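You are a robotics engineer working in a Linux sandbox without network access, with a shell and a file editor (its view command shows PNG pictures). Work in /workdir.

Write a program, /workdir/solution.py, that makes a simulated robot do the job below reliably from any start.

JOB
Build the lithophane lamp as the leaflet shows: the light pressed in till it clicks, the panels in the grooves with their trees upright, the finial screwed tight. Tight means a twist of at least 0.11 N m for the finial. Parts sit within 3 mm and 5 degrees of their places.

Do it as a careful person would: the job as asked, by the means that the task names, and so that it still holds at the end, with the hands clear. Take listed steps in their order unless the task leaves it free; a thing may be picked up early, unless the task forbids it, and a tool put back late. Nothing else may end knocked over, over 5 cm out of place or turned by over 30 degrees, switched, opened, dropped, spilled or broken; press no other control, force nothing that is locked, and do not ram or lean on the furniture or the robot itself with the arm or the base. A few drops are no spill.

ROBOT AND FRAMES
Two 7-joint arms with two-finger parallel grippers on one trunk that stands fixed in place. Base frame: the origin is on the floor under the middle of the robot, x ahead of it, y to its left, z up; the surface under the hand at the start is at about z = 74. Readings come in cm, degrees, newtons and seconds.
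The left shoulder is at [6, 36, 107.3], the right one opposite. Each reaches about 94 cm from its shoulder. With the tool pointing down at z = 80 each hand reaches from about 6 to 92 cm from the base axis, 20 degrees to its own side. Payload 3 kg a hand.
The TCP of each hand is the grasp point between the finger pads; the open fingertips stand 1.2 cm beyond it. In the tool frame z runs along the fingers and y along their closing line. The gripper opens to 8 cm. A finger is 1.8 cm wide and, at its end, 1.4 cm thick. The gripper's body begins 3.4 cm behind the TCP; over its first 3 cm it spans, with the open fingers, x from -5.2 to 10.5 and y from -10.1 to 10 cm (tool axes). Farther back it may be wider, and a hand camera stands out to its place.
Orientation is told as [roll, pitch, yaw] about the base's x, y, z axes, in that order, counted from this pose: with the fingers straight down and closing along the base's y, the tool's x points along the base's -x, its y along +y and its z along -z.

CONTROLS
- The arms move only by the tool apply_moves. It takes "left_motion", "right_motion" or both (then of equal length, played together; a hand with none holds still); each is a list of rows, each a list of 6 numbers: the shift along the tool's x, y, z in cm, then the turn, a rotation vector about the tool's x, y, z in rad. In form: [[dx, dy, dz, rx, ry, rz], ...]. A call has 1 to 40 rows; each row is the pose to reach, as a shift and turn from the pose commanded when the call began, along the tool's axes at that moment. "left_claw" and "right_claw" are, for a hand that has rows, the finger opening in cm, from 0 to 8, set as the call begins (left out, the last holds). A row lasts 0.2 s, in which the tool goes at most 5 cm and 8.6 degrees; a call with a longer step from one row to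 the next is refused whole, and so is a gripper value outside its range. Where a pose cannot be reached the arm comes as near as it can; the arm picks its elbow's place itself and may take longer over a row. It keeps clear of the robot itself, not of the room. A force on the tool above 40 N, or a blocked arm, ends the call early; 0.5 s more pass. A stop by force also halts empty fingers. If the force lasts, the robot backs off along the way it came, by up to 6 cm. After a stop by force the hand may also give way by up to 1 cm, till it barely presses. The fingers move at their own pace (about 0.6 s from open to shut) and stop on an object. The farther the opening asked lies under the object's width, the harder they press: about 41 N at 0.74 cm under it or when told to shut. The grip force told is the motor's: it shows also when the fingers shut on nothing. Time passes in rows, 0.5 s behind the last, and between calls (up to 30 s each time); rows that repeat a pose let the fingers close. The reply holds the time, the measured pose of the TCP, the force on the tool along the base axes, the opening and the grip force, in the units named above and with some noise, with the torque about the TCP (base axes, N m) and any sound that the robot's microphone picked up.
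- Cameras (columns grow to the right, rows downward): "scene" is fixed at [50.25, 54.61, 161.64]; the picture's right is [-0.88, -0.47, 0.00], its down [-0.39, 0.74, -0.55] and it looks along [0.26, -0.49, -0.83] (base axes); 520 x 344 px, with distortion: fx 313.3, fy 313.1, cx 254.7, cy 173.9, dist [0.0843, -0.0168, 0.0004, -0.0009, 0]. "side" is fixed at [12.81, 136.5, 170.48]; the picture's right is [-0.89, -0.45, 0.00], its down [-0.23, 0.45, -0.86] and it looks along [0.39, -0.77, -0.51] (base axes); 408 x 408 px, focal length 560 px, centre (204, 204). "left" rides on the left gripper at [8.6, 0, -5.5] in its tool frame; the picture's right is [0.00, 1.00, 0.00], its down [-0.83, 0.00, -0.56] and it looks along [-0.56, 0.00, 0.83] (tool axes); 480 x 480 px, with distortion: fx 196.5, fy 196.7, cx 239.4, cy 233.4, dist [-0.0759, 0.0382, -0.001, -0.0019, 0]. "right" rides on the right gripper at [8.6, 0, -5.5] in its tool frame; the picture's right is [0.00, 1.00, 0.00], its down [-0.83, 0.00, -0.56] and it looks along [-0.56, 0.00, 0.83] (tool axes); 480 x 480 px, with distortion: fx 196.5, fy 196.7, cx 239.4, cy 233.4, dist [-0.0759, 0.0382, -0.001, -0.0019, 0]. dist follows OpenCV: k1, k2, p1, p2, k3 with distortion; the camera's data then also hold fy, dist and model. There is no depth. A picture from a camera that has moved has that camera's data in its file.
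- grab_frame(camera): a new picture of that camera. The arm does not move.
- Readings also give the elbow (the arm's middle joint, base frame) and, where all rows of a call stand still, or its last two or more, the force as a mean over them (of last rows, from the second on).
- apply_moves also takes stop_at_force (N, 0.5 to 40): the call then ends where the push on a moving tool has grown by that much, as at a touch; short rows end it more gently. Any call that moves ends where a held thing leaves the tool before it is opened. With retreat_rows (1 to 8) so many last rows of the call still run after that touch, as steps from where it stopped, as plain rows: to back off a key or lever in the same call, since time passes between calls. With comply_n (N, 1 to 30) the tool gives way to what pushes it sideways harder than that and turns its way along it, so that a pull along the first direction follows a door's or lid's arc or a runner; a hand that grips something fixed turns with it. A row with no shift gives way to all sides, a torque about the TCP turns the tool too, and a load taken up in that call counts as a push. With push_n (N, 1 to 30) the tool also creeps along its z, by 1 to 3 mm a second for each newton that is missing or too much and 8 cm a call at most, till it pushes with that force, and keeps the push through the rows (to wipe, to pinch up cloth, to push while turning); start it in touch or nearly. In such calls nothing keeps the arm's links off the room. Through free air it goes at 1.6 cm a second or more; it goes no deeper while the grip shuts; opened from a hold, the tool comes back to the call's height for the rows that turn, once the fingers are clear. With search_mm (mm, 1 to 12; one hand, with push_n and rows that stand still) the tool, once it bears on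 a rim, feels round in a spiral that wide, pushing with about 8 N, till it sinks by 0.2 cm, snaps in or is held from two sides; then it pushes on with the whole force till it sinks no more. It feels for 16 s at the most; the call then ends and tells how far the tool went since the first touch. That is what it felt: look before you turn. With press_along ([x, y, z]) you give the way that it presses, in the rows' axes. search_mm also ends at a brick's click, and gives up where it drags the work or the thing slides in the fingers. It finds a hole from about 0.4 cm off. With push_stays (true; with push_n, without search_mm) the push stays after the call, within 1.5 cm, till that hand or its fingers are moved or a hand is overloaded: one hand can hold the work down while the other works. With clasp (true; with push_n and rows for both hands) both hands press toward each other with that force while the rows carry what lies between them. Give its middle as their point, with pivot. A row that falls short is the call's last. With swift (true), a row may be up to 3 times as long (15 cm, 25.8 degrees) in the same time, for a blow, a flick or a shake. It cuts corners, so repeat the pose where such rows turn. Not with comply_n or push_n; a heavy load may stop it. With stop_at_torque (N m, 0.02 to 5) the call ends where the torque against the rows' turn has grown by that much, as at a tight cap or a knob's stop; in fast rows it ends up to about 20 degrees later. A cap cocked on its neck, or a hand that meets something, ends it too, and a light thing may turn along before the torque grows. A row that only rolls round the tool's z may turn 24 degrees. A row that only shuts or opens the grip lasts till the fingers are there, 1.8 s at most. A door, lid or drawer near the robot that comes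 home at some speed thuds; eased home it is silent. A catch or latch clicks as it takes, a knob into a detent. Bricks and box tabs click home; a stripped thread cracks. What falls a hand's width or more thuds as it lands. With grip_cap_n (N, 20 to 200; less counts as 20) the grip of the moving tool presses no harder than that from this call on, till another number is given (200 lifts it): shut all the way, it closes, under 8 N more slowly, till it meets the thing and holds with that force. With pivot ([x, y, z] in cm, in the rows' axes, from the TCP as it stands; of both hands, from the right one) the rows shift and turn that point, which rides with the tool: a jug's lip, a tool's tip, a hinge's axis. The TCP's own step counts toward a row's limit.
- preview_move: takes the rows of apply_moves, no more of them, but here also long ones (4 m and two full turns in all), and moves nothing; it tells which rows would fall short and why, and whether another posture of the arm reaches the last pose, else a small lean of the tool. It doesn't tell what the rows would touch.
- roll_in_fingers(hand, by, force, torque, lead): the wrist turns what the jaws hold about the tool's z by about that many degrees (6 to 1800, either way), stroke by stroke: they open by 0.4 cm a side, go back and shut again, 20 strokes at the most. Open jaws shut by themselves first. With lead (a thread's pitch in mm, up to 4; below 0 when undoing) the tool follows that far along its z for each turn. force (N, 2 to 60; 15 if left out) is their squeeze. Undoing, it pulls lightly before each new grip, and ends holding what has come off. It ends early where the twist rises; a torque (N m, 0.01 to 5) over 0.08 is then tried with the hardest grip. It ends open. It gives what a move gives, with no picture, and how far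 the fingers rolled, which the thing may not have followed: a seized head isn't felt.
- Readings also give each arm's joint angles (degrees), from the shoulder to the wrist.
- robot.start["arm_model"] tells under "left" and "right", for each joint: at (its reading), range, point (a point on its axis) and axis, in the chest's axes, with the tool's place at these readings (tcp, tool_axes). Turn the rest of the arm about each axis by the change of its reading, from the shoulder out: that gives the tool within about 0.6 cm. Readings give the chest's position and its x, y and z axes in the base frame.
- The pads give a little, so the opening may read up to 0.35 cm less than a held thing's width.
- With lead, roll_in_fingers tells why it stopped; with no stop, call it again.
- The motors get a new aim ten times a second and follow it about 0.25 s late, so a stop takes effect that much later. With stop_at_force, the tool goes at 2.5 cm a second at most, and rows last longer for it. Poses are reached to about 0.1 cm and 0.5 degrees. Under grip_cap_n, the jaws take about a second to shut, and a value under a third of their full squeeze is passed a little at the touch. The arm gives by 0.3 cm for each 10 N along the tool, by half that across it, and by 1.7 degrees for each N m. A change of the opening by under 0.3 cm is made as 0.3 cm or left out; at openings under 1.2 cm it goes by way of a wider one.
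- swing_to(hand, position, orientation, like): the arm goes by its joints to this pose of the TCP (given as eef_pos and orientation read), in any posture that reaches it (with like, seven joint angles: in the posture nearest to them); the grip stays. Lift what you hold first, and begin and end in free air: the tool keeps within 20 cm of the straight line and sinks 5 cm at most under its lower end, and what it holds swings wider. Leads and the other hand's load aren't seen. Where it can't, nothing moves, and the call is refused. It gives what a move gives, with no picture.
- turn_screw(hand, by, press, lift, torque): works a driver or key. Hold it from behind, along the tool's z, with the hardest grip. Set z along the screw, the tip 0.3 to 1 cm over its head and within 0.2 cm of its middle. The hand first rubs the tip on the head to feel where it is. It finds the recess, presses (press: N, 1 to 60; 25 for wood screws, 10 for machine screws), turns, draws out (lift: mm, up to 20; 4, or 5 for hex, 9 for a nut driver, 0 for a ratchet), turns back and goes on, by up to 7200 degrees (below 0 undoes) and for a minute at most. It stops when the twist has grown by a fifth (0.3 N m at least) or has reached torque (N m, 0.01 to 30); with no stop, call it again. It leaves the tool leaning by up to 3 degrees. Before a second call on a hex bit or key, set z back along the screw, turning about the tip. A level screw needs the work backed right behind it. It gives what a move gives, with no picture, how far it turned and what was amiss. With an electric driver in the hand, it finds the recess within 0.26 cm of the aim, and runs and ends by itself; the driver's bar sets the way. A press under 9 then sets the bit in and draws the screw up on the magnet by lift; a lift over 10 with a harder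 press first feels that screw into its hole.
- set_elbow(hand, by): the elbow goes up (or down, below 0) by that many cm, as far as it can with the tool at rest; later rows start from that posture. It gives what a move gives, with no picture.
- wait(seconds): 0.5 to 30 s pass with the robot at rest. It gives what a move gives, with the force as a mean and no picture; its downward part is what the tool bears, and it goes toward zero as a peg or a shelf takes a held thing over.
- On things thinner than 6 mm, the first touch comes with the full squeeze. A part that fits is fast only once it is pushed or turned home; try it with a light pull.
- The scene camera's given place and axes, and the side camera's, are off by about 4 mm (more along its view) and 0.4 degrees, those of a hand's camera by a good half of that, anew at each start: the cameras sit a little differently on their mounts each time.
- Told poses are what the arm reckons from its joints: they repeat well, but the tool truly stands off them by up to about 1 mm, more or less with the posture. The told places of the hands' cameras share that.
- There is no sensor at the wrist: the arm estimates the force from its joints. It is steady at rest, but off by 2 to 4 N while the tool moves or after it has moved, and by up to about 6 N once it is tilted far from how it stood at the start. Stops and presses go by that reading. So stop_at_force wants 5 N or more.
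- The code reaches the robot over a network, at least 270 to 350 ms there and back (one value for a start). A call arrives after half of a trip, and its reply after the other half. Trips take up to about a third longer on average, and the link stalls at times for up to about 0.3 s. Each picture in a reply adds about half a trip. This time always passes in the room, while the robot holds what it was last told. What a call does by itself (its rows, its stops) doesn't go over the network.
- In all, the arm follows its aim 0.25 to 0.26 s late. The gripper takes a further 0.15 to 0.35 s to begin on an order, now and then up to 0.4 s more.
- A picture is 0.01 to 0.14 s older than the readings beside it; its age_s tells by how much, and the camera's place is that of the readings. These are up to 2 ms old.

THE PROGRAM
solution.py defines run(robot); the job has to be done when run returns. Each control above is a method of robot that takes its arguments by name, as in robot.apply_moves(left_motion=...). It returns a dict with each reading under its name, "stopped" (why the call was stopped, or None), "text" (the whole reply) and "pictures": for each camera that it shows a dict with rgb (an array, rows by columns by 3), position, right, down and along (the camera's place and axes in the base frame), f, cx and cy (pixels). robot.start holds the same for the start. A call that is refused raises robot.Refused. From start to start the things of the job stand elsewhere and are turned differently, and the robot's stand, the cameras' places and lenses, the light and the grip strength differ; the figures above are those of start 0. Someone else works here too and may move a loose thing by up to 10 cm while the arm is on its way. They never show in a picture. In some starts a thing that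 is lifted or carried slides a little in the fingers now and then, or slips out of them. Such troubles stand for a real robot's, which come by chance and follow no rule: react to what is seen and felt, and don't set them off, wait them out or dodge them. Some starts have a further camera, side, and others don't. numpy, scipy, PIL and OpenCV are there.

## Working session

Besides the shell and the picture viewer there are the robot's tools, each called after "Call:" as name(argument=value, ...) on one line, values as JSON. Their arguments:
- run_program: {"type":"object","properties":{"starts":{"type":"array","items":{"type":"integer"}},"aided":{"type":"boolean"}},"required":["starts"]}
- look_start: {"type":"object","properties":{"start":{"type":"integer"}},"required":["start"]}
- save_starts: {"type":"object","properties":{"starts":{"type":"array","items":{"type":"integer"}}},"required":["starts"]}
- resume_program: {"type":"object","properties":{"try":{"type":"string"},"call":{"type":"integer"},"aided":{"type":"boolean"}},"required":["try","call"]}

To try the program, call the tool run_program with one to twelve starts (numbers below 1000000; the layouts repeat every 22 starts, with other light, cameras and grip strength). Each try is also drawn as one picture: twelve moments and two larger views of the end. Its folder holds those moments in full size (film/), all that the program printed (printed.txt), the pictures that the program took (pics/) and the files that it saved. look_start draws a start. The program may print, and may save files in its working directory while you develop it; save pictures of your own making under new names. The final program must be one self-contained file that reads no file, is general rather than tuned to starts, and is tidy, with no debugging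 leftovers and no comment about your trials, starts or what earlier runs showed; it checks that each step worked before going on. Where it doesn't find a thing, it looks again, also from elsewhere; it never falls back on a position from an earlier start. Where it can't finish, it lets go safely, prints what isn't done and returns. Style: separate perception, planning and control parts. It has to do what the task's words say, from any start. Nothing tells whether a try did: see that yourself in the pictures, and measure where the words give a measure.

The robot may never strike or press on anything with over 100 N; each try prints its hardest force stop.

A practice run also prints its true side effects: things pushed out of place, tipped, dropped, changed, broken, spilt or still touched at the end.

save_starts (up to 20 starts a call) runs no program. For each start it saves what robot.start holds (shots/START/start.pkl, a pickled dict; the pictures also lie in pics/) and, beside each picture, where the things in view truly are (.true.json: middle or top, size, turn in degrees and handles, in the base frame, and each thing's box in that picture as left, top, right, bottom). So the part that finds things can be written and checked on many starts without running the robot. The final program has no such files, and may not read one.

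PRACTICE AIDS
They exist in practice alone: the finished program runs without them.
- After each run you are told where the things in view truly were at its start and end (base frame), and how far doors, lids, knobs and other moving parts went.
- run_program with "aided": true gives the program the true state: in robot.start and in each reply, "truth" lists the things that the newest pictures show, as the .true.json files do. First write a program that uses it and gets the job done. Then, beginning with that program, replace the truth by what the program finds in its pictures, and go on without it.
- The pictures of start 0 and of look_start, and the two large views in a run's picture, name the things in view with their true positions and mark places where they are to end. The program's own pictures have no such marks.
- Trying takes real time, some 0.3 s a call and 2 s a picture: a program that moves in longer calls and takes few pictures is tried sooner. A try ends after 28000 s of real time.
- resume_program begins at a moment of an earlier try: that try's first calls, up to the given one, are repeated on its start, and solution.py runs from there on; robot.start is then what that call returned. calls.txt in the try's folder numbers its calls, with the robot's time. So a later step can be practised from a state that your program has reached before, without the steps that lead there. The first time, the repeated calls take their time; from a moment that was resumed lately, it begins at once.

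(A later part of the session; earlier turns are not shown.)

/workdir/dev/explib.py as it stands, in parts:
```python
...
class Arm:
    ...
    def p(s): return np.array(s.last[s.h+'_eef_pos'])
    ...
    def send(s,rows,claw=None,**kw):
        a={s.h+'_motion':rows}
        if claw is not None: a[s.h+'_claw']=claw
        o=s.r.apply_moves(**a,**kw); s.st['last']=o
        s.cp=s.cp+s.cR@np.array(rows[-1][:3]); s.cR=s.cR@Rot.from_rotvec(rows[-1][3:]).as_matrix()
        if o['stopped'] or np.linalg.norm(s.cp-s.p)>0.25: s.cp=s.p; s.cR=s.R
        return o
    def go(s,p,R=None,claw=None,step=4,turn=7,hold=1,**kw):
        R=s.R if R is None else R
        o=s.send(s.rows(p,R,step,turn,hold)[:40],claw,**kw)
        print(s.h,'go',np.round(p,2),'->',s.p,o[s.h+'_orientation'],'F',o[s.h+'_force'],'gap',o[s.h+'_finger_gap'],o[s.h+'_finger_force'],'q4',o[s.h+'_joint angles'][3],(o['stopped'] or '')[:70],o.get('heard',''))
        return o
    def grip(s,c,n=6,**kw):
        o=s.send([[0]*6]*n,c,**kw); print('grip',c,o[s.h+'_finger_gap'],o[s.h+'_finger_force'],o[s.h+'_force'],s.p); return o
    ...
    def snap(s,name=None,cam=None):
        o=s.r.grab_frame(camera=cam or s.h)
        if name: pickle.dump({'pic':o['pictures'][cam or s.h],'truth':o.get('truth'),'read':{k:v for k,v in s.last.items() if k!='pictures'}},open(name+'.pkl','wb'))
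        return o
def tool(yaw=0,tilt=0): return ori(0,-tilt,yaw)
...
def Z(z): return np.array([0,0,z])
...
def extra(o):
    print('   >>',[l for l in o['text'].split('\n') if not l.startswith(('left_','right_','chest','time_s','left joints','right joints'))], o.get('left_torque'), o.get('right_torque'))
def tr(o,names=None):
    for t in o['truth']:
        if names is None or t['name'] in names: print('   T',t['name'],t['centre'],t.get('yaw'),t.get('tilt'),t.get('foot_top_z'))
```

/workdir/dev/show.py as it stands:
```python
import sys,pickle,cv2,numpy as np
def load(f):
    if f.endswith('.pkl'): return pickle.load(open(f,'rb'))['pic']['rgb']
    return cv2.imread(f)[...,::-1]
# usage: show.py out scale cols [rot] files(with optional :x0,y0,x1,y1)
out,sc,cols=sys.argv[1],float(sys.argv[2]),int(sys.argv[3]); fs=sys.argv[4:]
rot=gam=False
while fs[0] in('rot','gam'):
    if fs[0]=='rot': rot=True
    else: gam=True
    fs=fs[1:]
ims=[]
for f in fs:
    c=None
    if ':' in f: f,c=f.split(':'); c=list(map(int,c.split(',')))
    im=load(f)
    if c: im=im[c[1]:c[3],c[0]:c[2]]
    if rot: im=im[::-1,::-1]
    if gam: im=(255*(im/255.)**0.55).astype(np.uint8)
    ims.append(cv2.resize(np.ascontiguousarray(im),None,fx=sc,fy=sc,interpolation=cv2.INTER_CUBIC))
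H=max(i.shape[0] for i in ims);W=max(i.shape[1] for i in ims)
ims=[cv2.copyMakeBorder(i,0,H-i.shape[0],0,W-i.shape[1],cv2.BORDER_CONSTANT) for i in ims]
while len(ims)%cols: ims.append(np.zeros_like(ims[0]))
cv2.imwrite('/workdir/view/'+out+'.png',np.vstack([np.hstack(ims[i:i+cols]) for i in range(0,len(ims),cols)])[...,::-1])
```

```bash
cd /workdir/runs/007_start0; tail -2 calls.txt; grep -e posts -e '91.5\]' -e '86.9 *\] ->' -e 'grip 0' -e '78.3\]' -e 'lamp roof \[' printed.txt | cut -c1-170; python3 ../../dev/show.py a 1.6 3 rot gam roof_a.pkl:80,80,400,400 roof_under.pkl:80,80,400,400 roof_d.pkl:80,80,400,400 roof_ds.pkl:80,80,400,400 roof_es.pkl:80,80,400,400 fin_a2.pkl:80,80,400,400 fin_under.pkl:80,80,400,400 fin_d.pkl:80,80,400,400 pan0_s0.pkl:80,80,400,400
```

```text
212 367.9 s grab_frame
213 368.3 s grab_frame
grip 0 7.07 24.3 [0.5, 1.1, -0.1] [73.06 -7.58 82.07]
posts [array([64.6,  5.9, 80.2]), array([64.4, -2.2, 80.2])] panel [64.5  1.8 89.8]
right go [64.55  1.94 86.9 ] -> [64.55  1.95 86.9 ] [-0.1, 0.1, -1.7] F [0.1, 0.9, -0.8] gap 7.06 24.2 q4 91.0  
grip 0 7.1 24.2 [1.6, 0.6, 0.1] [77.35 -8.29 82.06]
posts [array([64.6,  5.9, 80.2]), array([56.6,  6.1, 80.2])] panel [60.6  6.1 89.8]
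posts [array([64.6,  5.9, 80.2]), array([56.6,  6.1, 80.2])] panel [60.6  6.  89.9]
right go [60.61  5.95 86.9 ] -> [60.66  5.97 86.95] [0.0, -4.8, 88.7] F [1.0, -0.3, 0.5] gap 7.1 24.6 q4 96.4  
grip 0 7.06 24.4 [1.6, 0.2, 0.3] [81.79 -8.88 82.21]
posts [array([64.4, -2.2, 80.2]), array([56.3, -2. , 80.2])] panel [60.5 -2.1 89.8]
right go [60.24 -2.05 86.9 ] -> [60.32 -2.03 86.97] [-0.1, -11.7, 88.5] F [0.0, 2.0, 0.4] gap 7.06 24.7 q4 112.0  
grip 0 7.06 24.5 [1.0, 0.7, 1.2] [86.23 -9.64 82.27]
posts [array([56.6,  6.1, 80.2]), array([56.3, -2. , 80.2])] panel [56.4  2.1 89.7]
right go [56.5   2.06 86.9 ] -> [56.56  2.07 86.92] [-0.2, -22.3, -1.4] F [2.1, 0.6, 0.9] gap 7.06 23.9 q4 120.3  
left go [78.1 41.2 78.3] -> [78.1 41.2 78.4] [0.1, -0.2, 4.0] F [-0.2, -0.2, -0.1] gap 6.0 0.0 q4 81.4  
grip 0 2.53 41.0 [0.3, -0.4, -1.0] [78.1  41.2  78.41]
   T lamp roof [60.4, 2.0, 96.6] -92.0 0 [94.2, 98.9]
   T lamp roof [60.5, 2.0, 86.9] -91.0 0 [84.5, 89.2]
   T lamp roof [60.5, 2.0, 86.8] -92.0 0 [84.5, 89.2]
grip 0 2.39 41.1 [0.7, 0.3, -0.1] [74.58 25.93 76.1 ]
   T lamp roof [60.5, 2.0, 86.8] -92.0 0 [84.5, 89.2]
   T lamp roof [60.5, 2.0, 86.8] -92.0 0 [84.5, 89.2]
```

View /workdir/view/a.png

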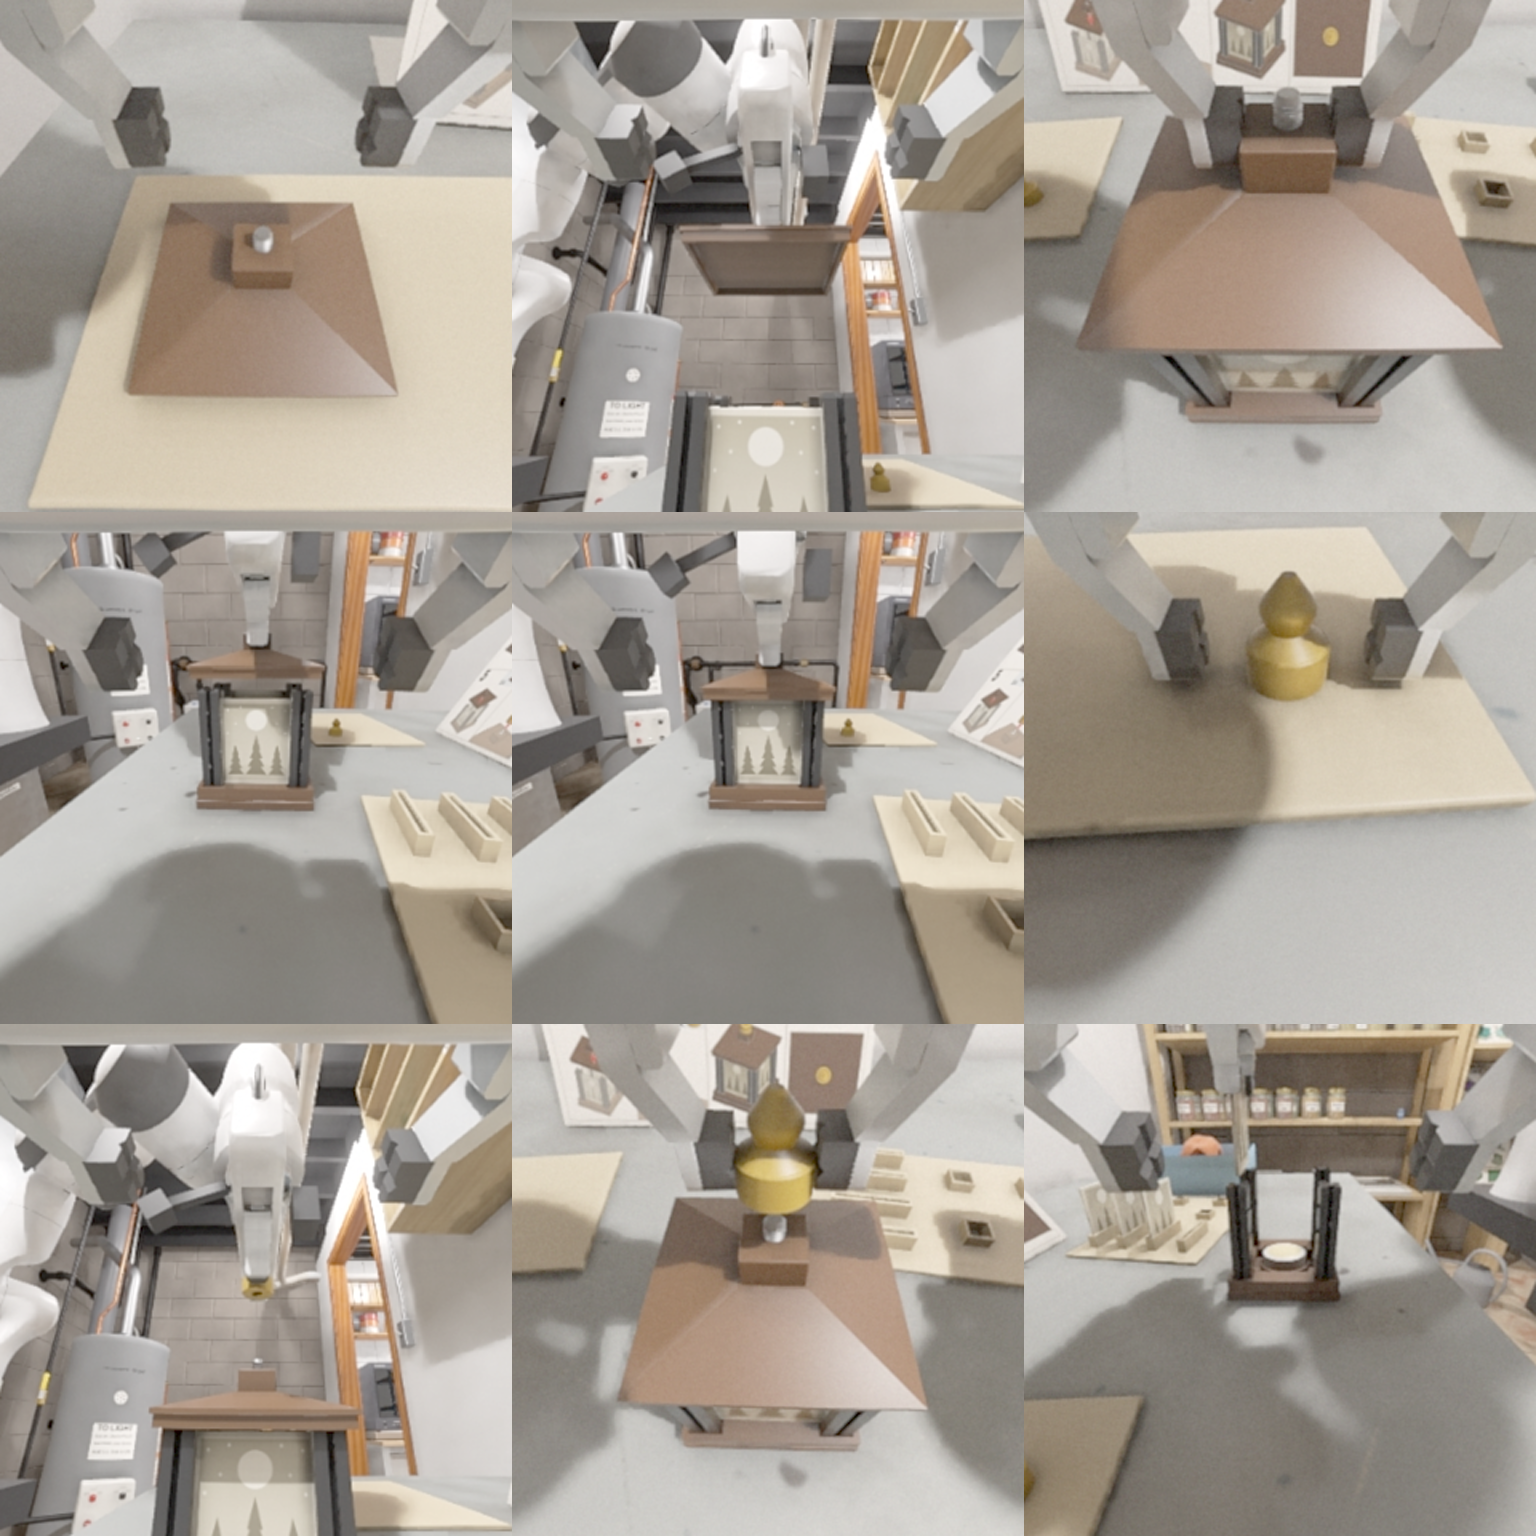

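```bash
cd /workdir; cat dev/explib.py > solution.py; cat >> solution.py <<'EOF'
def run(robot):
    st={'last':robot.wait(seconds=0.5)}
    L=Arm(robot,'left',st); A=Arm(robot,'right',st)
    W=np.array([60.5,2.0,0]); R=tool(0,0); N=['finial','lamp roof','lamp base']
    extra(L.go(W+Z(89.5),R,step=0.2,stop_at_force=6)); tr(A.snap('f0'),N)
    for k in range(6):
        o=robot.roll_in_fingers(hand='left',by=240,force=15,torque=0.16,lead=2); st['last']=o
        extra(o); print(L.p,o['left_orientation'],o['left_finger_gap'],o['time_s']); tr(A.snap(f'f{k+1}'),N)
EOF
```

```text
(no output)
```

Call:
resume_program(try="runs/007_start0", call=213, aided=true)

```text
start 0: the program ran to its end; ended at 498 s after 15 calls; force stops 0; side effects: none; picture: runs/008_start0/film.png
truly, at the start (base frame, cm): lamp base middle [81.0, 8.7, 75.2], turned -65.0 degrees; grooved post middle [73.7, -18.4, 79.6], turned -99.0 degrees; picture panel middle [73.1, -7.6, 78.6], turned -99.0 degrees; grooved post middle [82.0, -19.7, 79.6], turned -99.0 degrees; picture panel middle [77.4, -8.3, 78.6], turned -99.0 degrees; grooved post middle [72.5, -26.2, 79.6], turned -99.0 degrees; picture panel middle [81.7, -9.0, 78.6], turned -99.0 degrees; grooved post middle [80.7, -27.6, 79.6], turned -99.0 degrees; picture panel middle [86.1, -9.7, 78.6], turned -99.0 degrees; lamp roof middle [78.1, 41.2, 76.9], turned -86.0 degrees; puck light middle [83.6, 26.5, 75.6], turned -86.0 degrees; finial middle [74.6, 25.9, 76.1], turned -86.0 degrees; lamp panel board middle [78.2, -17.1, 75.2], turned -99.0 degrees; lamp roof board middle [78.5, 35.2, 74.3], turned -86.0 degrees; orange t-shirt middle [81.1, -47.2, 77.6], its own corners (two of the hem, then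 the upper outer ends) [[81.6, -55.1, 74.5], [80.7, -47.9, 74.5], [90.9, -42.2, 74.5], [73.4, -52.6, 74.5]], the middle of its top edge [83.4, -38.8, 74.9], 21% lying open
truly, at the end (base frame, cm): lamp base middle [60.5, 1.9, 75.2], turned -91.0 degrees; grooved post middle [64.6, 5.9, 80.2], turned -91.0 degrees; picture panel middle [64.5, 1.9, 80.4], turned -92.0 degrees; grooved post middle [56.6, 6.1, 80.2], turned -91.0 degrees; picture panel middle [60.6, 6.0, 80.4], turned -1.0 degrees; grooved post middle [64.4, -2.2, 80.2], turned -93.0 degrees; picture panel middle [60.4, -2.1, 80.4], turned -2.0 degrees; grooved post middle [56.3, -1.9, 80.2], turned -91.0 degrees; picture panel middle [56.5, 2.1, 80.4], turned -92.0 degrees; lamp roof middle [60.5, 1.9, 86.8], turned -92.0 degrees; puck light middle [60.5, 1.9, 76.2], turned -82.0 degrees; finial middle [60.5, 1.9, 90.1], turned -67.0 degrees; lamp panel board middle [78.2, -17.1, 75.2], turned -99.0 degrees; orange t-shirt middle [81.1, -47.2, 77.6], its own corners (two of the hem, then the upper outer ends) [[81.6, -55.1, 74.5], [80.7, -47.9, 74.5], [90.9, -42.2, 74.5], [73.4, -52.6, 74.5]], the middle of its top edge [83.4, -38.8, 74.9], 21% lying open; laundry bin middle [82.0, -47.5, 78.2], turned 0.0 degrees; lamp roof board middle [78.5, 35.2, 74.3], turned -86.0 degrees
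0 stopped in row 11 (left hand): the force on the tool changed by as muc 
   >> ['stops so far: 1, the hardest at 40 N', "stopped in row 11 (left hand): the force on the tool changed by as much as was asked; the commanded pose now lies on the row's line, as far along as the tool got"] [-0.06, -0.02, -0.13] [-0.3, -0.11, 0.01]
   T lamp base [60.5, 1.9, 75.2] -91.0 0 [74.0, 76.4]
   T lamp roof [60.6, 2.0, 86.9] -92.0 0 [84.5, 89.2]
   T finial [60.6, 2.0, 90.6] -82.0 0 [89.1, 92.2]
   >> ['stops so far: 1, the hardest at 40 N', 'fingers rolled: 240.0', 'strokes: 2'] [-0.18, 0.03, -0.13] [-0.19, -0.18, 0.03]
[60.52  2.01 90.44] [0.2, 0.0, 120.2] 3.79 382.4
   T lamp base [60.5, 1.9, 75.2] -91.0 0 [74.0, 76.4]
   T lamp roof [60.5, 1.9, 86.9] -93.0 0 [84.5, 89.2]
   T finial [60.5, 1.9, 90.5] 40.0 0 [89.0, 92.1]
   >> ['stops so far: 1, the hardest at 40 N', 'fingers rolled: 240.0', 'strokes: 3'] [0.1, 0.13, -0.06] [-0.2, -0.16, -0.09]
[60.59  2.14 90.38] [0.1, 0.0, -120.0] 3.78 410.6
   T lamp base [60.5, 1.9, 75.2] -91.0 0 [74.0, 76.4]
   T lamp roof [60.5, 1.9, 86.8] -92.0 0 [84.5, 89.2]
   T finial [60.5, 1.9, 90.5] 164.0 0 [88.9, 92.0]
   >> ['stops so far: 1, the hardest at 40 N', 'fingers rolled: 240.0', 'strokes: 3'] [-0.02, 0.21, -0.13] [-0.37, -0.07, -0.1]
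[60.53  2.21 90.37] [0.4, 0.5, 179.9] 3.78 430.4
   T lamp base [60.5, 1.9, 75.2] -91.0 0 [74.0, 76.4]
   T lamp roof [60.5, 2.0, 86.9] -92.0 0 [84.5, 89.2]
   T finial [60.5, 2.0, 90.4] -73.0 0 [88.8, 91.9]
   >> ['stops so far: 1, the hardest at 40 N', 'fingers rolled: 240.0', 'strokes: 2'] [0.09, 0.13, -0.09] [-0.16, -0.02, -0.08]
[60.56  2.33 90.36] [0.4, 0.4, 120.0] 3.78 449.1
   T lamp base [60.5, 1.9, 75.2] -91.0 0 [74.0, 76.4]
   T lamp roof [60.5, 2.0, 86.8] -92.0 0 [84.5, 89.2]
   T finial [60.5, 2.0, 90.3] 49.0 0 [88.7, 91.8]
   >> ['stops so far: 1, the hardest at 40 N', 'fingers rolled: 240.0', 'strokes: 3'] [0.11, 0.04, -0.11] [-0.28, -0.16, -0.11]
[60.51  2.36 90.4 ] [0.4, -0.4, -119.8] 3.8 477.4
   T lamp base [60.5, 1.9, 75.2] -91.0 0 [74.0, 76.4]
   T lamp roof [60.5, 2.0, 86.9] -92.0 0 [84.5, 89.2]
   T finial [60.5, 2.0, 90.2] 171.0 0 [88.7, 91.8]
   >> ['stops so far: 1, the hardest at 40 N', 'fingers rolled: 240.0', 'strokes: 3'] [0.02, 0.1, -0.21] [-0.2, -0.15, -0.01]
[60.46  2.27 90.44] [1.2, 0.2, -179.9] 3.78 497.2
   T lamp base [60.5, 1.9, 75.2] -91.0 0 [74.0, 76.4]
   T lamp roof [60.5, 1.9, 86.8] -92.0 0 [84.5, 89.2]
   T finial [60.5, 1.9, 90.1] -67.0 0 [88.6, 91.7]
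```

```bash
cd /workdir; tail -1 runs/008_start0/calls.txt; cat dev/explib.py > solution.py; cat >> solution.py <<'EOF'
def run(robot):
    st={'last':robot.wait(seconds=0.5)}
    L=Arm(robot,'left',st); A=Arm(robot,'right',st)
    W=np.array([60.5,1.95,0]); R=tool(-90,0); N=['finial','lamp roof','lamp base']
    L.go(W+Z(90.05),R)
    for k,tq in enumerate([0.16,0.16,0.25,0.35]):
        o=robot.roll_in_fingers(hand='left',by=1200,force=15,torque=tq,lead=1.25); st['last']=o
        extra(o); print(L.p,o['left_orientation'],o['left_finger_gap'],o['time_s'],[k for k in o if not k.startswith(('left_','right_'))]); tr(A.snap(f'f{k+1}'),N)
EOF
```

```text
228 497.4 s grab_frame
```

Call:
resume_program(try="runs/008_start0", call=228, aided=true)

```text
start 0: the program ran to its end; ended at 739 s after 10 calls; force stops 0; side effects: none; picture: runs/009_start0/film.png
truly, at the start (base frame, cm): lamp base middle [81.0, 8.7, 75.2], turned -65.0 degrees; grooved post middle [73.7, -18.4, 79.6], turned -99.0 degrees; picture panel middle [73.1, -7.6, 78.6], turned -99.0 degrees; grooved post middle [82.0, -19.7, 79.6], turned -99.0 degrees; picture panel middle [77.4, -8.3, 78.6], turned -99.0 degrees; grooved post middle [72.5, -26.2, 79.6], turned -99.0 degrees; picture panel middle [81.7, -9.0, 78.6], turned -99.0 degrees; grooved post middle [80.7, -27.6, 79.6], turned -99.0 degrees; picture panel middle [86.1, -9.7, 78.6], turned -99.0 degrees; lamp roof middle [78.1, 41.2, 76.9], turned -86.0 degrees; puck light middle [83.6, 26.5, 75.6], turned -86.0 degrees; finial middle [74.6, 25.9, 76.1], turned -86.0 degrees; lamp panel board middle [78.2, -17.1, 75.2], turned -99.0 degrees; lamp roof board middle [78.5, 35.2, 74.3], turned -86.0 degrees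; orange t-shirt middle [81.1, -47.2, 77.6], its own corners (two of the hem, then the upper outer ends) [[81.6, -55.1, 74.5], [80.7, -47.9, 74.5], [90.9, -42.2, 74.5], [73.4, -52.6, 74.5]], the middle of its top edge [83.4, -38.8, 74.9], 21% lying open
truly, at the end (base frame, cm): lamp base middle [60.7, 1.5, 75.2], turned -69.0 degrees; grooved post middle [63.0, 6.6, 80.2], turned -70.0 degrees; grooved post middle [55.5, 3.8, 80.2], turned -70.0 degrees; picture panel middle [59.3, 5.2, 80.4], turned 20.0 degrees; grooved post middle [65.8, -0.9, 80.2], turned -71.0 degrees; picture panel middle [62.0, -2.3, 80.4], turned 20.0 degrees; grooved post middle [58.3, -3.7, 80.2], turned -70.0 degrees; picture panel middle [56.9, 0.1, 80.4], turned -70.0 degrees; lamp roof middle [60.6, 1.5, 86.8], turned -70.0 degrees; finial middle [60.6, 1.5, 89.9], turned -60.0 degrees; lamp panel board middle [78.2, -17.1, 75.2], turned -99.0 degrees; orange t-shirt middle [81.1, -47.2, 77.6], its own corners (two of the hem, then the upper outer ends) [[81.6, -55.1, 74.5], [80.7, -47.9, 74.5], [90.9, -42.2, 74.5], [73.4, -52.6, 74.5]], the middle of its top edge [83.4, -38.8, 74.9], 21% lying open; laundry bin middle [82.0, -47.5, 78.2], turned 0.0 degrees; lamp roof board middle [78.5, 35.2, 74.3], turned -86.0 degrees; lamp leaflet middle [104.6, 9.7, 87.3], turned -93.0 degrees
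left go [60.5   1.95 90.05] -> [60.48  1.99 90.07] [0.1, 0.1, -90.3] F [-0.4, 1.9, -1.5] gap 3.78 0.0 q4 105.8  
   >> ['stops so far: 1, the hardest at 40 N', 'fingers rolled: 729.0', 'strokes: 7', 'stopped: the twist at the wrist rose to the torque asked for'] [0.0, 0.18, -0.15] [-0.2, -0.13, -0.1]
[60.48  2.11 89.92] [0.4, 0.6, -69.6] 3.78 562.7 ['stopped', 'text', 'time_s', 'chest position', 'chest axes', 'stops so far', 'fingers rolled', 'strokes', 'truth', 'pictures']
   T lamp base [60.6, 2.0, 75.2] -97.0 0 [74.0, 76.4]
   T lamp roof [60.6, 2.0, 86.8] -97.0 0 [84.5, 89.2]
   T finial [60.6, 2.0, 89.9] -85.0 0 [88.3, 91.4]
   >> ['stops so far: 1, the hardest at 40 N', 'fingers rolled: 2.0', 'strokes: 2', 'stopped: the twist at the wrist rose to the torque asked for'] [-0.21, 0.24, -0.15] [-0.22, -0.15, -0.1]
[60.48  2.08 89.94] [0.4, 0.6, -81.4] 3.78 576.4 ['stopped', 'text', 'time_s', 'chest position', 'chest axes', 'stops so far', 'fingers rolled', 'strokes', 'truth', 'pictures']
   T lamp base [60.6, 2.0, 75.2] -106.0 0 [74.0, 76.4]
   T lamp roof [60.5, 2.0, 86.9] -106.0 0 [84.5, 89.2]
   T finial [60.5, 2.0, 89.9] -96.0 0 [88.3, 91.4]
   >> ['stops so far: 1, the hardest at 40 N', 'fingers rolled: 627.0', 'strokes: 10'] [0.1, 0.05, -0.16] [-0.07, -0.08, -0.13]
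[60.14  2.09 90.2 ] [-0.3, 0.5, -168.0] 3.73 657.5 ['stopped', 'text', 'time_s', 'chest position', 'chest axes', 'stops so far', 'fingers rolled', 'strokes', 'truth', 'pictures']
   T lamp base [60.1, 2.1, 75.2] -99.0 0 [74.0, 76.4]
   T lamp roof [60.1, 2.1, 86.8] -99.0 0 [84.5, 89.2]
   T finial [60.1, 2.1, 89.9] -89.0 0 [88.3, 91.4]
   >> ['stops so far: 1, the hardest at 40 N', 'fingers rolled: 748.0', 'strokes: 8'] [0.09, -0.1, -0.17] [-0.45, -0.03, -0.09]
[60.2   2.06 90.27] [0.2, 0.4, -49.0] 3.72 738.3 ['stopped', 'text', 'time_s', 'chest position', 'chest axes', 'stops so far', 'fingers rolled', 'strokes', 'truth', 'pictures']
   T lamp base [60.7, 1.5, 75.2] -69.0 0 [74.0, 76.4]
   T lamp roof [60.6, 1.5, 86.8] -70.0 0 [84.5, 89.2]
   T finial [60.6, 1.5, 89.9] -60.0 0 [88.3, 91.4]
```

```bash
cd /workdir; cat dev/explib.py > solution.py; cat >> solution.py <<'EOF'
def run(robot):
    st={'last':robot.wait(seconds=0.5)}
    L=Arm(robot,'left',st); A=Arm(robot,'right',st)
    W=np.array([60.5,1.95,0]); N=['finial','lamp roof','lamp base']
    def rep(o,tag): print(tag,L.p,o['left_orientation'],'F',o['left_force'],'M',o['left_torque'],o['left_finger_gap'],(o['stopped'] or '')[:90],o.get('heard',''),o['time_s'])
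    z=90.05
    for k in range(3):
        L.go(W+Z(z),tool(60,0),claw=3.8,turn=8); 
        if k==0: L.go(W+Z(z),tool(60,0))
        L.grip(0,grip_cap_n=25)
        n=29 if k<2 else 29
        rows=[[0,0,0.125*8*(i+1)/360,0,0,np.radians(8*(i+1))] for i in range(n)]
        rep(L.send(rows,stop_at_torque=0.08),'stroke'); z-=0.125*8*n/360
        tr(A.snap(),N)
        L.grip(3.8); L.go(W+Z(z),tool(-60,0),turn=8)
    L.grip(0,grip_cap_n=200)
    rep(L.send([[0]*6]*8,push_n=10),'push')
    for k in range(22):
        rows=[[0,0,0,0,0,np.radians(1.0*(i+1))] for i in range(4)]
        rep(L.send(rows+[rows[-1]]*2,push_n=10),'step')
        if k%3==2: tr(A.snap(),N)
    L.grip(3.8); rep(robot.wait(seconds=1),'free'); tr(A.snap(),N)
EOF
```

```text
(no output)
```

Call:
resume_program(try="runs/008_start0", call=228, aided=true)

```text
start 0: the program ran to its end; ended at 598 s after 54 calls; force stops 0; side effects: none; picture: runs/010_start0/film.png
truly, at the start (base frame, cm): lamp base middle [81.0, 8.7, 75.2], turned -65.0 degrees; grooved post middle [73.7, -18.4, 79.6], turned -99.0 degrees; picture panel middle [73.1, -7.6, 78.6], turned -99.0 degrees; grooved post middle [82.0, -19.7, 79.6], turned -99.0 degrees; picture panel middle [77.4, -8.3, 78.6], turned -99.0 degrees; grooved post middle [72.5, -26.2, 79.6], turned -99.0 degrees; picture panel middle [81.7, -9.0, 78.6], turned -99.0 degrees; grooved post middle [80.7, -27.6, 79.6], turned -99.0 degrees; picture panel middle [86.1, -9.7, 78.6], turned -99.0 degrees; lamp roof middle [78.1, 41.2, 76.9], turned -86.0 degrees; puck light middle [83.6, 26.5, 75.6], turned -86.0 degrees; finial middle [74.6, 25.9, 76.1], turned -86.0 degrees; lamp panel board middle [78.2, -17.1, 75.2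], turned -99.0 degrees; lamp roof board middle [78.5, 35.2, 74.3], turned -86.0 degrees; orange t-shirt middle [81.1, -47.2, 77.6], its own corners (two of the hem, then the upper outer ends) [[81.6, -55.1, 74.5], [80.7, -47.9, 74.5], [90.9, -42.2, 74.5], [73.4, -52.6, 74.5]], the middle of its top edge [83.4, -38.8, 74.9], 21% lying open
truly, at the end (base frame, cm): lamp base middle [60.5, 1.9, 75.2], turned -91.0 degrees; grooved post middle [64.6, 5.8, 80.2], turned -91.0 degrees; picture panel middle [64.5, 1.8, 80.4], turned -92.0 degrees; grooved post middle [56.6, 6.1, 80.2], turned -92.0 degrees; picture panel middle [60.6, 5.9, 80.4], turned -2.0 degrees; grooved post middle [64.4, -2.2, 80.2], turned -92.0 degrees; picture panel middle [60.4, -2.1, 80.4], turned -1.0 degrees; grooved post middle [56.4, -2.0, 80.2], turned -91.0 degrees; picture panel middle [56.5, 2.0, 80.4], turned -92.0 degrees; lamp roof middle [60.6, 1.9, 86.8], turned -91.0 degrees; finial middle [60.6, 1.9, 90.1], turned 130.0 degrees; lamp panel board middle [78.2, -17.1, 75.2], turned -99.0 degrees; orange t-shirt middle [81.1, -47.2, 77.6], its own corners (two of the hem, then the upper outer ends) [[81.6, -55.1, 74.5], [80.7, -47.9, 74.5], [90.9, -42.2, 74.5], [73.4, -52.6, 74.5]], the middle of its top edge [83.4, -38.8, 74.9], 21% lying open; laundry bin middle [82.0, -47.5, 78.2], turned 0.0 degrees; lamp roof board middle [78.5, 35.2, 74.3], turned -86.0 degrees; lamp leaflet middle [104.6, 9.7, 87.3], turned -93.0 degrees
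2.8
step [60.54  1.9  89.8 ] [0.3, -0.1, -96.1] F [-0.2, 0.3, 11.3] M [0.15, 0.26, -0.16] 2.39   564.8
   T lamp base [60.5, 1.9, 75.2] -91.0 0 [74.0, 76.4]
   T lamp roof [60.6, 1.9, 86.8] -91.0 0 [84.5, 89.2]
   T finial [60.6, 1.9, 90.1] -179.0 0 [88.5, 91.6]
step [60.51  1.9  89.8 ] [0.3, -0.1, -100.0] F [-0.6, 1.0, 9.7] M [0.04, 0.04, -0.18] 2.39   567.1
step [60.54  1.91 89.8 ] [0.4, -0.1, -103.8] F [-1.9, 0.7, 9.7] M [0.04, 0.13, -0.15] 2.39   569.1
step [60.54  1.92 89.79] [0.3, 0.0, -107.7] F [0.5, -1.7, 8.7] M [0.17, 0.2, -0.16] 2.38   571.1
   T lamp base [60.5, 1.9, 75.2] -91.0 0 [74.0, 76.4]
   T lamp roof [60.6, 1.9, 86.8] -91.0 0 [84.5, 89.2]
   T finial [60.6, 1.9, 90.1] 169.0 0 [88.5, 91.6]
step [60.52  1.9  89.79] [0.2, 0.0, -112.2] F [0.8, 0.0, 8.5] M [0.01, 0.04, -0.19] 2.38   573.7
step [60.52  1.92 89.79] [0.3, 0.1, -116.0] F [1.0, -0.7, 10.9] M [0.15, 0.18, -0.14] 2.38   575.7
step [60.53  1.93 89.78] [0.3, 0.0, -120.0] F [-0.2, -1.5, 10.2] M [0.15, 0.28, -0.13] 2.38   577.7
   T lamp base [60.5, 1.9, 75.2] -91.0 0 [74.0, 76.4]
   T lamp roof [60.6, 1.9, 86.8] -91.0 0 [84.5, 89.2]
   T finial [60.6, 1.9, 90.1] 157.0 0 [88.5, 91.6]
step [60.55  1.9  89.78] [0.3, 0.1, -123.8] F [-2.5, 0.6, 9.8] M [0.15, 0.14, -0.13] 2.38   580.1
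step [60.55  1.91 89.78] [0.2, 0.2, -128.1] F [-1.6, 1.6, 10.6] M [-0.28, 0.01, -0.14] 2.38   582.1
step [60.53  1.91 89.78] [0.3, 0.1, -131.7] F [0.0, -0.6, 10.1] M [0.1, 0.11, -0.18] 2.38   584.1
   T lamp base [60.5, 1.9, 75.2] -91.0 0 [74.0, 76.4]
   T lamp roof [60.6, 1.9, 86.8] -91.0 0 [84.5, 89.2]
   T finial [60.6, 1.9, 90.1] 146.0 0 [88.5, 91.6]
step [60.53  1.9  89.77] [0.3, 0.2, -136.2] F [1.3, 0.4, 9.2] M [0.17, 0.38, -0.09] 2.38   586.5
step [60.55  1.9  89.77] [0.3, 0.1, -140.1] F [-2.4, -0.3, 8.2] M [0.15, 0.01, -0.11] 2.38   588.5
step [60.56  1.9  89.76] [0.2, 0.2, -143.9] F [-2.0, 0.8, 11.7] M [-0.05, -0.02, -0.11] 2.38   590.5
   T lamp base [60.5, 1.9, 75.2] -91.0 0 [74.0, 76.4]
   T lamp roof [60.6, 1.9, 86.8] -91.0 0 [84.5, 89.2]
   T finial [60.6, 1.9, 90.1] 134.0 0 [88.5, 91.6]
step [60.54  1.9  89.76] [0.2, 0.1, -147.9] F [-1.0, 0.4, 10.3] M [-0.01, -0.09, -0.07] 2.38   592.9
grip 3.8 3.78 0.0 [-0.7, 0.4, -1.5] [60.56  1.91 89.78]
free [60.56  1.91 89.78] [0.2, 0.1, -147.9] F [-0.9, 0.4, -1.6] M [-0.01, -0.01, -0.17] 3.78   597.4
   T lamp base [60.5, 1.9, 75.2] -91.0 0 [74.0, 76.4]
   T lamp roof [60.6, 1.9, 86.8] -91.0 0 [84.5, 89.2]
   T finial [60.6, 1.9, 90.1] 130.0 0 [88.5, 91.6]
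```

```bash
cd /workdir; cat $(ls -d runs/* | tail -1)/printed.txt | cut -c1-190
```

```text
left go [60.5   1.95 90.05] -> [60.55  2.09 90.06] [0.2, -0.1, 79.9] F [-0.2, -0.1, -2.0] gap 3.78 0.0 q4 99.9  
left go [60.5   1.95 90.05] -> [60.51  2.04 90.06] [0.3, -0.2, 79.9] F [-0.3, -0.1, -1.6] gap 3.78 0.0 q4 99.9  
grip 0 2.42 24.0 [-0.4, -0.3, -1.5] [60.51  2.04 90.05]
stroke [60.51  2.04 90.05] [0.3, -0.2, 79.9] F [-0.4, -0.2, -1.7] M [0.06, 0.0, -0.1] 2.42   507.5
   T lamp base [60.5, 1.9, 75.2] -91.0 0 [74.0, 76.4]
   T lamp roof [60.6, 1.9, 86.9] -92.0 0 [84.5, 89.2]
   T finial [60.6, 1.9, 90.1] -67.0 0 [88.6, 91.7]
grip 3.8 3.82 0.2 [-0.4, -0.3, -1.6] [60.51  2.04 90.05]
left go [60.5   1.95 89.97] -> [60.48  2.07 90.08] [-0.2, -0.2, -167.9] F [-0.8, -0.6, -1.8] gap 3.82 0.0 q4 100.2  
left go [60.5   1.95 89.97] -> [60.46  2.06 90.13] [-0.1, 0.1, -47.9] F [0.4, 0.4, -2.5] gap 3.82 0.2 q4 100.6  
grip 0 2.38 23.8 [0.4, 0.5, -2.5] [60.46  2.05 90.12]
stroke [60.46  2.05 90.11] [-0.2, 0.0, -65.1] F [0.6, -0.1, -1.7] M [0.06, 0.21, -0.09] 2.38 stopped in row 3 (left hand): the torque grew by the amount asked; the commanded pose is n  522.4
   T lamp base [60.5, 1.9, 75.2] -91.0 0 [74.0, 76.4]
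   T lamp roof [60.6, 2.0, 86.9] -91.0 0 [84.5, 89.2]
   T finial [60.6, 2.0, 90.1] -84.0 0 [88.6, 91.7]
grip 3.8 3.78 0.0 [0.2, 0.1, -2.2] [60.45  2.05 90.11]
left go [60.5   1.95 89.89] -> [60.5   1.91 89.87] [-0.2, 0.1, -60.1] F [-0.8, 1.0, -1.7] gap 3.78 0.0 q4 100.5  
left go [60.5   1.95 89.89] -> [60.53  1.89 89.89] [0.1, -0.1, 59.8] F [-0.8, 1.5, -1.6] gap 3.78 0.2 q4 103.1  
grip 0 2.42 23.9 [-0.7, 1.7, -2.2] [60.51  1.91 89.88]
stroke [60.48  1.92 89.87] [0.1, 0.0, 0.6] F [-0.5, 1.3, -2.8] M [-0.05, -0.07, -0.15] 2.42 stopped in row 9 (left hand): the torque grew by the amount asked; the commanded pose is n  535.9
   T lamp base [60.5, 1.9, 75.2] -91.0 0 [74.0, 76.4]
   T lamp roof [60.5, 1.9, 86.9] -90.0 0 [84.5, 89.2]
   T finial [60.5, 1.9, 90.1] -144.0 0 [88.6, 91.7]
grip 3.8 3.82 0.1 [-0.6, 1.2, -2.9] [60.46  1.9  89.87]
left go [60.5   1.95 89.81] -> [60.51  1.94 89.84] [-0.1, -0.1, -60.2] F [0.4, -0.5, -1.0] gap 3.82 0.1 q4 101.8  
grip 0 2.39 40.9 [0.2, -0.4, -0.9] [60.51  1.94 89.84]
push [60.54  1.87 89.83] [0.0, -0.2, -60.1] F [-0.5, 2.5, 11.0] M [0.01, 0.27, -0.16] 2.39   546.0
step [60.52  1.89 89.83] [0.1, -0.1, -64.1] F [-1.2, 1.0, 9.1] M [-0.04, 0.06, -0.1] 2.39   548.0
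step [60.54  1.89 89.82] [0.1, -0.1, -68.1] F [-1.7, -0.9, 9.9] M [0.11, 0.09, -0.07] 2.39   550.0
step [60.53  1.9  89.82] [0.2, -0.3, -72.0] F [-1.5, 0.5, 9.3] M [0.06, 0.15, -0.15] 2.39   552.0
   T lamp base [60.5, 1.9, 75.2] -91.0 0 [74.0, 76.4]
   T lamp roof [60.6, 1.9, 86.8] -91.0 0 [84.5, 89.2]
   T finial [60.6, 1.9, 90.1] -156.0 0 [88.5, 91.6]
step [60.51  1.92 89.81] [0.2, -0.2, -76.0] F [-0.6, -0.8, 10.5] M [0.18, 0.34, -0.14] 2.39   554.4
step [60.54  1.91 89.81] [0.2, 0.0, -80.0] F [-2.1, 0.6, 10.6] M [-0.07, 0.11, -0.12] 2.39   556.4
step [60.52  1.92 89.81] [0.3, -0.2, -84.0] F [-1.8, 0.3, 10.8] M [0.09, 0.1, -0.1] 2.39   558.4
   T lamp base [60.5, 1.9, 75.2] -91.0 0 [74.0, 76.4]
   T lamp roof [60.6, 1.9, 86.8] -91.0 0 [84.5, 89.2]
   T finial [60.6, 1.9, 90.1] -167.0 0 [88.5, 91.6]
step [60.52  1.91 89.81] [0.3, -0.2, -87.8] F [-1.8, 1.7, 10.2] M [-0.05, 0.22, -0.19] 2.39   560.8
step [60.54  1.89 89.81] [0.2, 0.0, -92.0] F [-0.7, 2.1, 10.6] M [-0.09, 0.21, -0.15] 2.39   562.8
step [60.54  1.9  89.8 ] [0.3, -0.1, -96.1] F [-0.2, 0.3, 11.3] M [0.15, 0.26, -0.16] 2.39   564.8
   T lamp base [60.5, 1.9, 75.2] -91.0 0 [74.0, 76.4]
   T lamp roof [60.6, 1.9, 86.8] -91.0 0 [84.5, 89.2]
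   T finial [60.6, 1.9, 90.1] -179.0 0 [88.5, 91.6]
step [60.51  1.9  89.8 ] [0.3, -0.1, -100.0] F [-0.6, 1.0, 9.7] M [0.04, 0.04, -0.18] 2.39   567.1
step [60.54  1.91 89.8 ] [0.4, -0.1, -103.8] F [-1.9, 0.7, 9.7] M [0.04, 0.13, -0.15] 2.39   569.1
step [60.54  1.92 89.79] [0.3, 0.0, -107.7] F [0.5, -1.7, 8.7] M [0.17, 0.2, -0.16] 2.38   571.1
   T lamp base [60.5, 1.9, 75.2] -91.0 0 [74.0, 76.4]
   T lamp roof [60.6, 1.9, 86.8] -91.0 0 [84.5, 89.2]
   T finial [60.6, 1.9, 90.1] 169.0 0 [88.5, 91.6]
step [60.52  1.9  89.79] [0.2, 0.0, -112.2] F [0.8, 0.0, 8.5] M [0.01, 0.04, -0.19] 2.38   573.7
step [60.52  1.92 89.79] [0.3, 0.1, -116.0] F [1.0, -0.7, 10.9] M [0.15, 0.18, -0.14] 2.38   575.7
step [60.53  1.93 89.78] [0.3, 0.0, -120.0] F [-0.2, -1.5, 10.2] M [0.15, 0.28, -0.13] 2.38   577.7
   T lamp base [60.5, 1.9, 75.2] -91.0 0 [74.0, 76.4]
   T lamp roof [60.6, 1.9, 86.8] -91.0 0 [84.5, 89.2]
   T finial [60.6, 1.9, 90.1] 157.0 0 [88.5, 91.6]
step [60.55  1.9  89.78] [0.3, 0.1, -123.8] F [-2.5, 0.6, 9.8] M [0.15, 0.14, -0.13] 2.38   580.1
step [60.55  1.91 89.78] [0.2, 0.2, -128.1] F [-1.6, 1.6, 10.6] M [-0.28, 0.01, -0.14] 2.38   582.1
step [60.53  1.91 89.78] [0.3, 0.1, -131.7] F [0.0, -0.6, 10.1] M [0.1, 0.11, -0.18] 2.38   584.1
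   T lamp base [60.5, 1.9, 75.2] -91.0 0 [74.0, 76.4]
   T lamp roof [60.6, 1.9, 86.8] -91.0 0 [84.5, 89.2]
   T finial [60.6, 1.9, 90.1] 146.0 0 [88.5, 91.6]
step [60.53  1.9  89.77] [0.3, 0.2, -136.2] F [1.3, 0.4, 9.2] M [0.17, 0.38, -0.09] 2.38   586.5
step [60.55  1.9  89.77] [0.3, 0.1, -140.1] F [-2.4, -0.3, 8.2] M [0.15, 0.01, -0.11] 2.38   588.5
step [60.56  1.9  89.76] [0.2, 0.2, -143.9] F [-2.0, 0.8, 11.7] M [-0.05, -0.02, -0.11] 2.38   590.5
   T lamp base [60.5, 1.9, 75.2] -91.0 0 [74.0, 76.4]
   T lamp roof [60.6, 1.9, 86.8] -91.0 0 [84.5, 89.2]
   T finial [60.6, 1.9, 90.1] 134.0 0 [88.5, 91.6]
step [60.54  1.9  89.76] [0.2, 0.1, -147.9] F [-1.0, 0.4, 10.3] M [-0.01, -0.09, -0.07] 2.38   592.9
grip 3.8 3.78 0.0 [-0.7, 0.4, -1.5] [60.56  1.91 89.78]
free [60.56  1.91 89.78] [0.2, 0.1, -147.9] F [-0.9, 0.4, -1.6] M [-0.01, -0.01, -0.17] 3.78   597.4
   T lamp base [60.5, 1.9, 75.2] -91.0 0 [74.0, 76.4]
   T lamp roof [60.6, 1.9, 86.8] -91.0 0 [84.5, 89.2]
   T finial [60.6, 1.9, 90.1] 130.0 0 [88.5, 91.6]
```

```bash
cd /workdir; sed -n '229,231p' runs/009_start0/calls.txt; cat dev/explib.py > solution.py; cat >> solution.py <<'EOF'
def run(robot):
    st={'last':robot.wait(seconds=0.5)}
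    L=Arm(robot,'left',st); A=Arm(robot,'right',st)
    W=np.array([60.6,2.0,0]); N=['finial','lamp roof','lamp base']
    def rep(o,tag):
        y={t['name']:t['yaw'] for t in (o.get('truth') or []) if t['name'] in N}
        print(tag,L.p[2],o['left_orientation'][2],'F',o['left_force'][2],'M',o['left_torque'][2],[robot.wait(seconds=0.5)['left_torque'][2] for i in range(4)],(o['stopped'] or '')[:90],o.get('heard',''),y)
    L.go(W+Z(89.85),tool(0,0),claw=3.8,turn=8); A.snap()
    rep(L.last,'free')
    L.grip(0,grip_cap_n=200)
    rep(L.send([[0]*6]*8,push_n=20),'push')
    rep(L.send([[0,0,0,0,0,np.radians(-2.0*(i+1))] for i in range(20)],push_n=20),'back')
    for k in range(30):
        rows=[[0,0,0,0,0,np.radians(1.0*(i+1))] for i in range(4)]
        rep(L.send(rows+[rows[-1]]*2,push_n=20,push_stays=True),'step')
        if k%5==4: tr(A.snap(),N)
    L.grip(3.8); rep(robot.wait(seconds=1),'free'); tr(A.snap(),N)
EOF
```

```text
229 498.9 s wait
230 502.4 s apply_moves
231 562.7 s roll_in_fingers
```

Call:
resume_program(try="runs/009_start0", call=231, aided=true)

```text
start 0: the program ran to its end; ended at 817 s after 181 calls; force stops 0; side effects: lamp roof is still touched; lamp finial is still touched; picture: runs/011_start0/film.png
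truly, at the start (base frame, cm): lamp base middle [81.0, 8.7, 75.2], turned -65.0 degrees; grooved post middle [73.7, -18.4, 79.6], turned -99.0 degrees; picture panel middle [73.1, -7.6, 78.6], turned -99.0 degrees; grooved post middle [82.0, -19.7, 79.6], turned -99.0 degrees; picture panel middle [77.4, -8.3, 78.6], turned -99.0 degrees; grooved post middle [72.5, -26.2, 79.6], turned -99.0 degrees; picture panel middle [81.7, -9.0, 78.6], turned -99.0 degrees; grooved post middle [80.7, -27.6, 79.6], turned -99.0 degrees; picture panel middle [86.1, -9.7, 78.6], turned -99.0 degrees; lamp roof middle [78.1, 41.2, 76.9], turned -86.0 degrees; puck light middle [83.6, 26.5, 75.6], turned -86.0 degrees; finial middle [74.6, 25.9, 76.1], turned -86.0 degrees; lamp panel board middle [78.2, -17.1, 75.2], turned -99.0 degrees; lamp roof board middle [78.5, 35.2, 74.3], turned -86.0 degrees; orange t-shirt middle [81.1, -47.2, 77.6], its own corners (two of the hem, then the upper outer ends) [[81.6, -55.1, 74.5], [80.7, -47.9, 74.5], [90.9, -42.2, 74.5], [73.4, -52.6, 74.5]], the middle of its top edge [83.4, -38.8, 74.9], 21% lying open
truly, at the end (base frame, cm): lamp base middle [60.6, 2.1, 75.2], turned -100.0 degrees; grooved post middle [65.0, 5.3, 80.2], turned -101.0 degrees; picture panel middle [64.3, 1.5, 80.4], turned -101.0 degrees; grooved post middle [57.2, 6.8, 80.2], turned -100.0 degrees; picture panel middle [61.1, 6.1, 80.5], turned -10.0 degrees; grooved post middle [63.6, -2.4, 80.3], turned -101.0 degrees; picture panel middle [59.6, -1.7, 80.6], turned -10.0 degrees; grooved post middle [55.7, -1.0, 80.2], turned -100.0 degrees; picture panel middle [56.4, 2.9, 80.5], turned -101.0 degrees; lamp roof middle [60.1, 2.3, 86.9], turned -103.0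 degrees; finial middle [60.1, 2.3, 89.9], turned -92.0 degrees; lamp panel board middle [78.2, -17.1, 75.2], turned -99.0 degrees; orange t-shirt middle [81.1, -47.2, 77.6], its own corners (two of the hem, then the upper outer ends) [[81.6, -55.1, 74.5], [80.7, -47.9, 74.5], [90.9, -42.2, 74.5], [73.4, -52.6, 74.5]], the middle of its top edge [83.4, -38.8, 74.9], 21% lying open; laundry bin middle [82.0, -47.5, 78.2], turned 0.0 degrees; lamp roof board middle [78.5, 35.2, 74.3], turned -86.0 degrees; lamp leaflet middle [104.6, 9.7, 87.3], turned -93.0 degrees
amp base': -97.0, 'lamp roof': -100.0, 'finial': -90.0}
step 89.42 -26.8 F 19.7 M 0.42 [0.39, 0.36, 0.36, 0.34]   {'lamp base': -97.0, 'lamp roof': -101.0, 'finial': -91.0}
step 89.43 -30.5 F 20.0 M 0.52 [0.5, 0.47, 0.44, 0.43]   {'lamp base': -98.0, 'lamp roof': -101.0, 'finial': -91.0}
step 89.43 -35.1 F 19.4 M 0.22 [0.21, 0.22, 0.21, 0.2]   {'lamp base': -98.0, 'lamp roof': -102.0, 'finial': -92.0}
step 89.43 -39.5 F 21.1 M 0.22 [0.21, 0.2, 0.18, 0.18]   {'lamp base': -98.0, 'lamp roof': -102.0, 'finial': -92.0}
   T lamp base [60.7, 2.0, 75.2] -98.0 0 [74.0, 76.4]
   T lamp roof [60.8, 1.9, 86.9] -102.0 0 [84.5, 89.2]
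   T finial [60.8, 1.9, 89.9] -92.0 0 [88.3, 91.4]
step 89.43 -43.5 F 20.9 M 0.13 [0.12, 0.1, 0.12, 0.1]   {'lamp base': -98.0, 'lamp roof': -102.0, 'finial': -92.0}
step 89.45 -47.2 F 19.3 M 0.42 [0.41, 0.39, 0.38, 0.36]   {'lamp base': -98.0, 'lamp roof': -102.0, 'finial': -92.0}
step 89.45 -50.9 F 20.1 M 0.6 [0.57, 0.57, 0.53, 0.5]   {'lamp base': -99.0, 'lamp roof': -102.0, 'finial': -92.0}
step 89.44 -54.8 F 20.8 M 0.45 [0.44, 0.41, 0.4, 0.38]   {'lamp base': -99.0, 'lamp roof': -102.0, 'finial': -92.0}
step 89.45 -59.1 F 18.9 M 0.41 [0.39, 0.37, 0.35, 0.33]   {'lamp base': -99.0, 'lamp roof': -103.0, 'finial': -93.0}
   T lamp base [60.7, 2.0, 75.2] -99.0 0 [74.0, 76.4]
   T lamp roof [60.6, 2.1, 86.9] -103.0 0 [84.5, 89.2]
   T finial [60.6, 2.1, 89.9] -93.0 0 [88.3, 91.4]
step 89.45 -63.2 F 19.5 M 0.4 [0.39, 0.38, 0.35, 0.33]   {'lamp base': -99.0, 'lamp roof': -103.0, 'finial': -93.0}
step 89.45 -67.3 F 21.5 M 0.32 [0.31, 0.29, 0.29, 0.28]   {'lamp base': -99.0, 'lamp roof': -103.0, 'finial': -93.0}
step 89.44 -71.6 F 19.8 M 0.19 [0.21, 0.21, 0.23, 0.22]   {'lamp base': -99.0, 'lamp roof': -103.0, 'finial': -93.0}
step 89.48 -75.4 F 20.0 M 0.37 [0.33, 0.33, 0.31, 0.3]   {'lamp base': -100.0, 'lamp roof': -103.0, 'finial': -93.0}
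step 89.49 -79.3 F 20.5 M 0.42 [0.4, 0.36, 0.34, 0.33]   {'lamp base': -100.0, 'lamp roof': -103.0, 'finial': -93.0}
   T lamp base [60.7, 2.0, 75.2] -100.0 0 [74.0, 76.4]
   T lamp roof [60.6, 2.4, 86.9] -103.0 0 [84.5, 89.3]
   T finial [60.6, 2.4, 89.9] -93.0 0 [88.4, 91.5]
grip 3.8 3.73 0.0 [2.3, -1.7, 19.7] [60.85  1.62 89.52]
free 89.52 -79.7 F 19.6 M 0.01 [0.0, 0.01, 0.01, 0.01]   {'lamp base': -100.0, 'lamp roof': -103.0, 'finial': -92.0}
   T lamp base [60.6, 2.1, 75.2] -100.0 0 [74.0, 76.4]
   T lamp roof [60.1, 2.3, 86.9] -103.0 0 [84.5, 89.3]
   T finial [60.1, 2.3, 89.9] -92.0 0 [88.4, 91.5]
```

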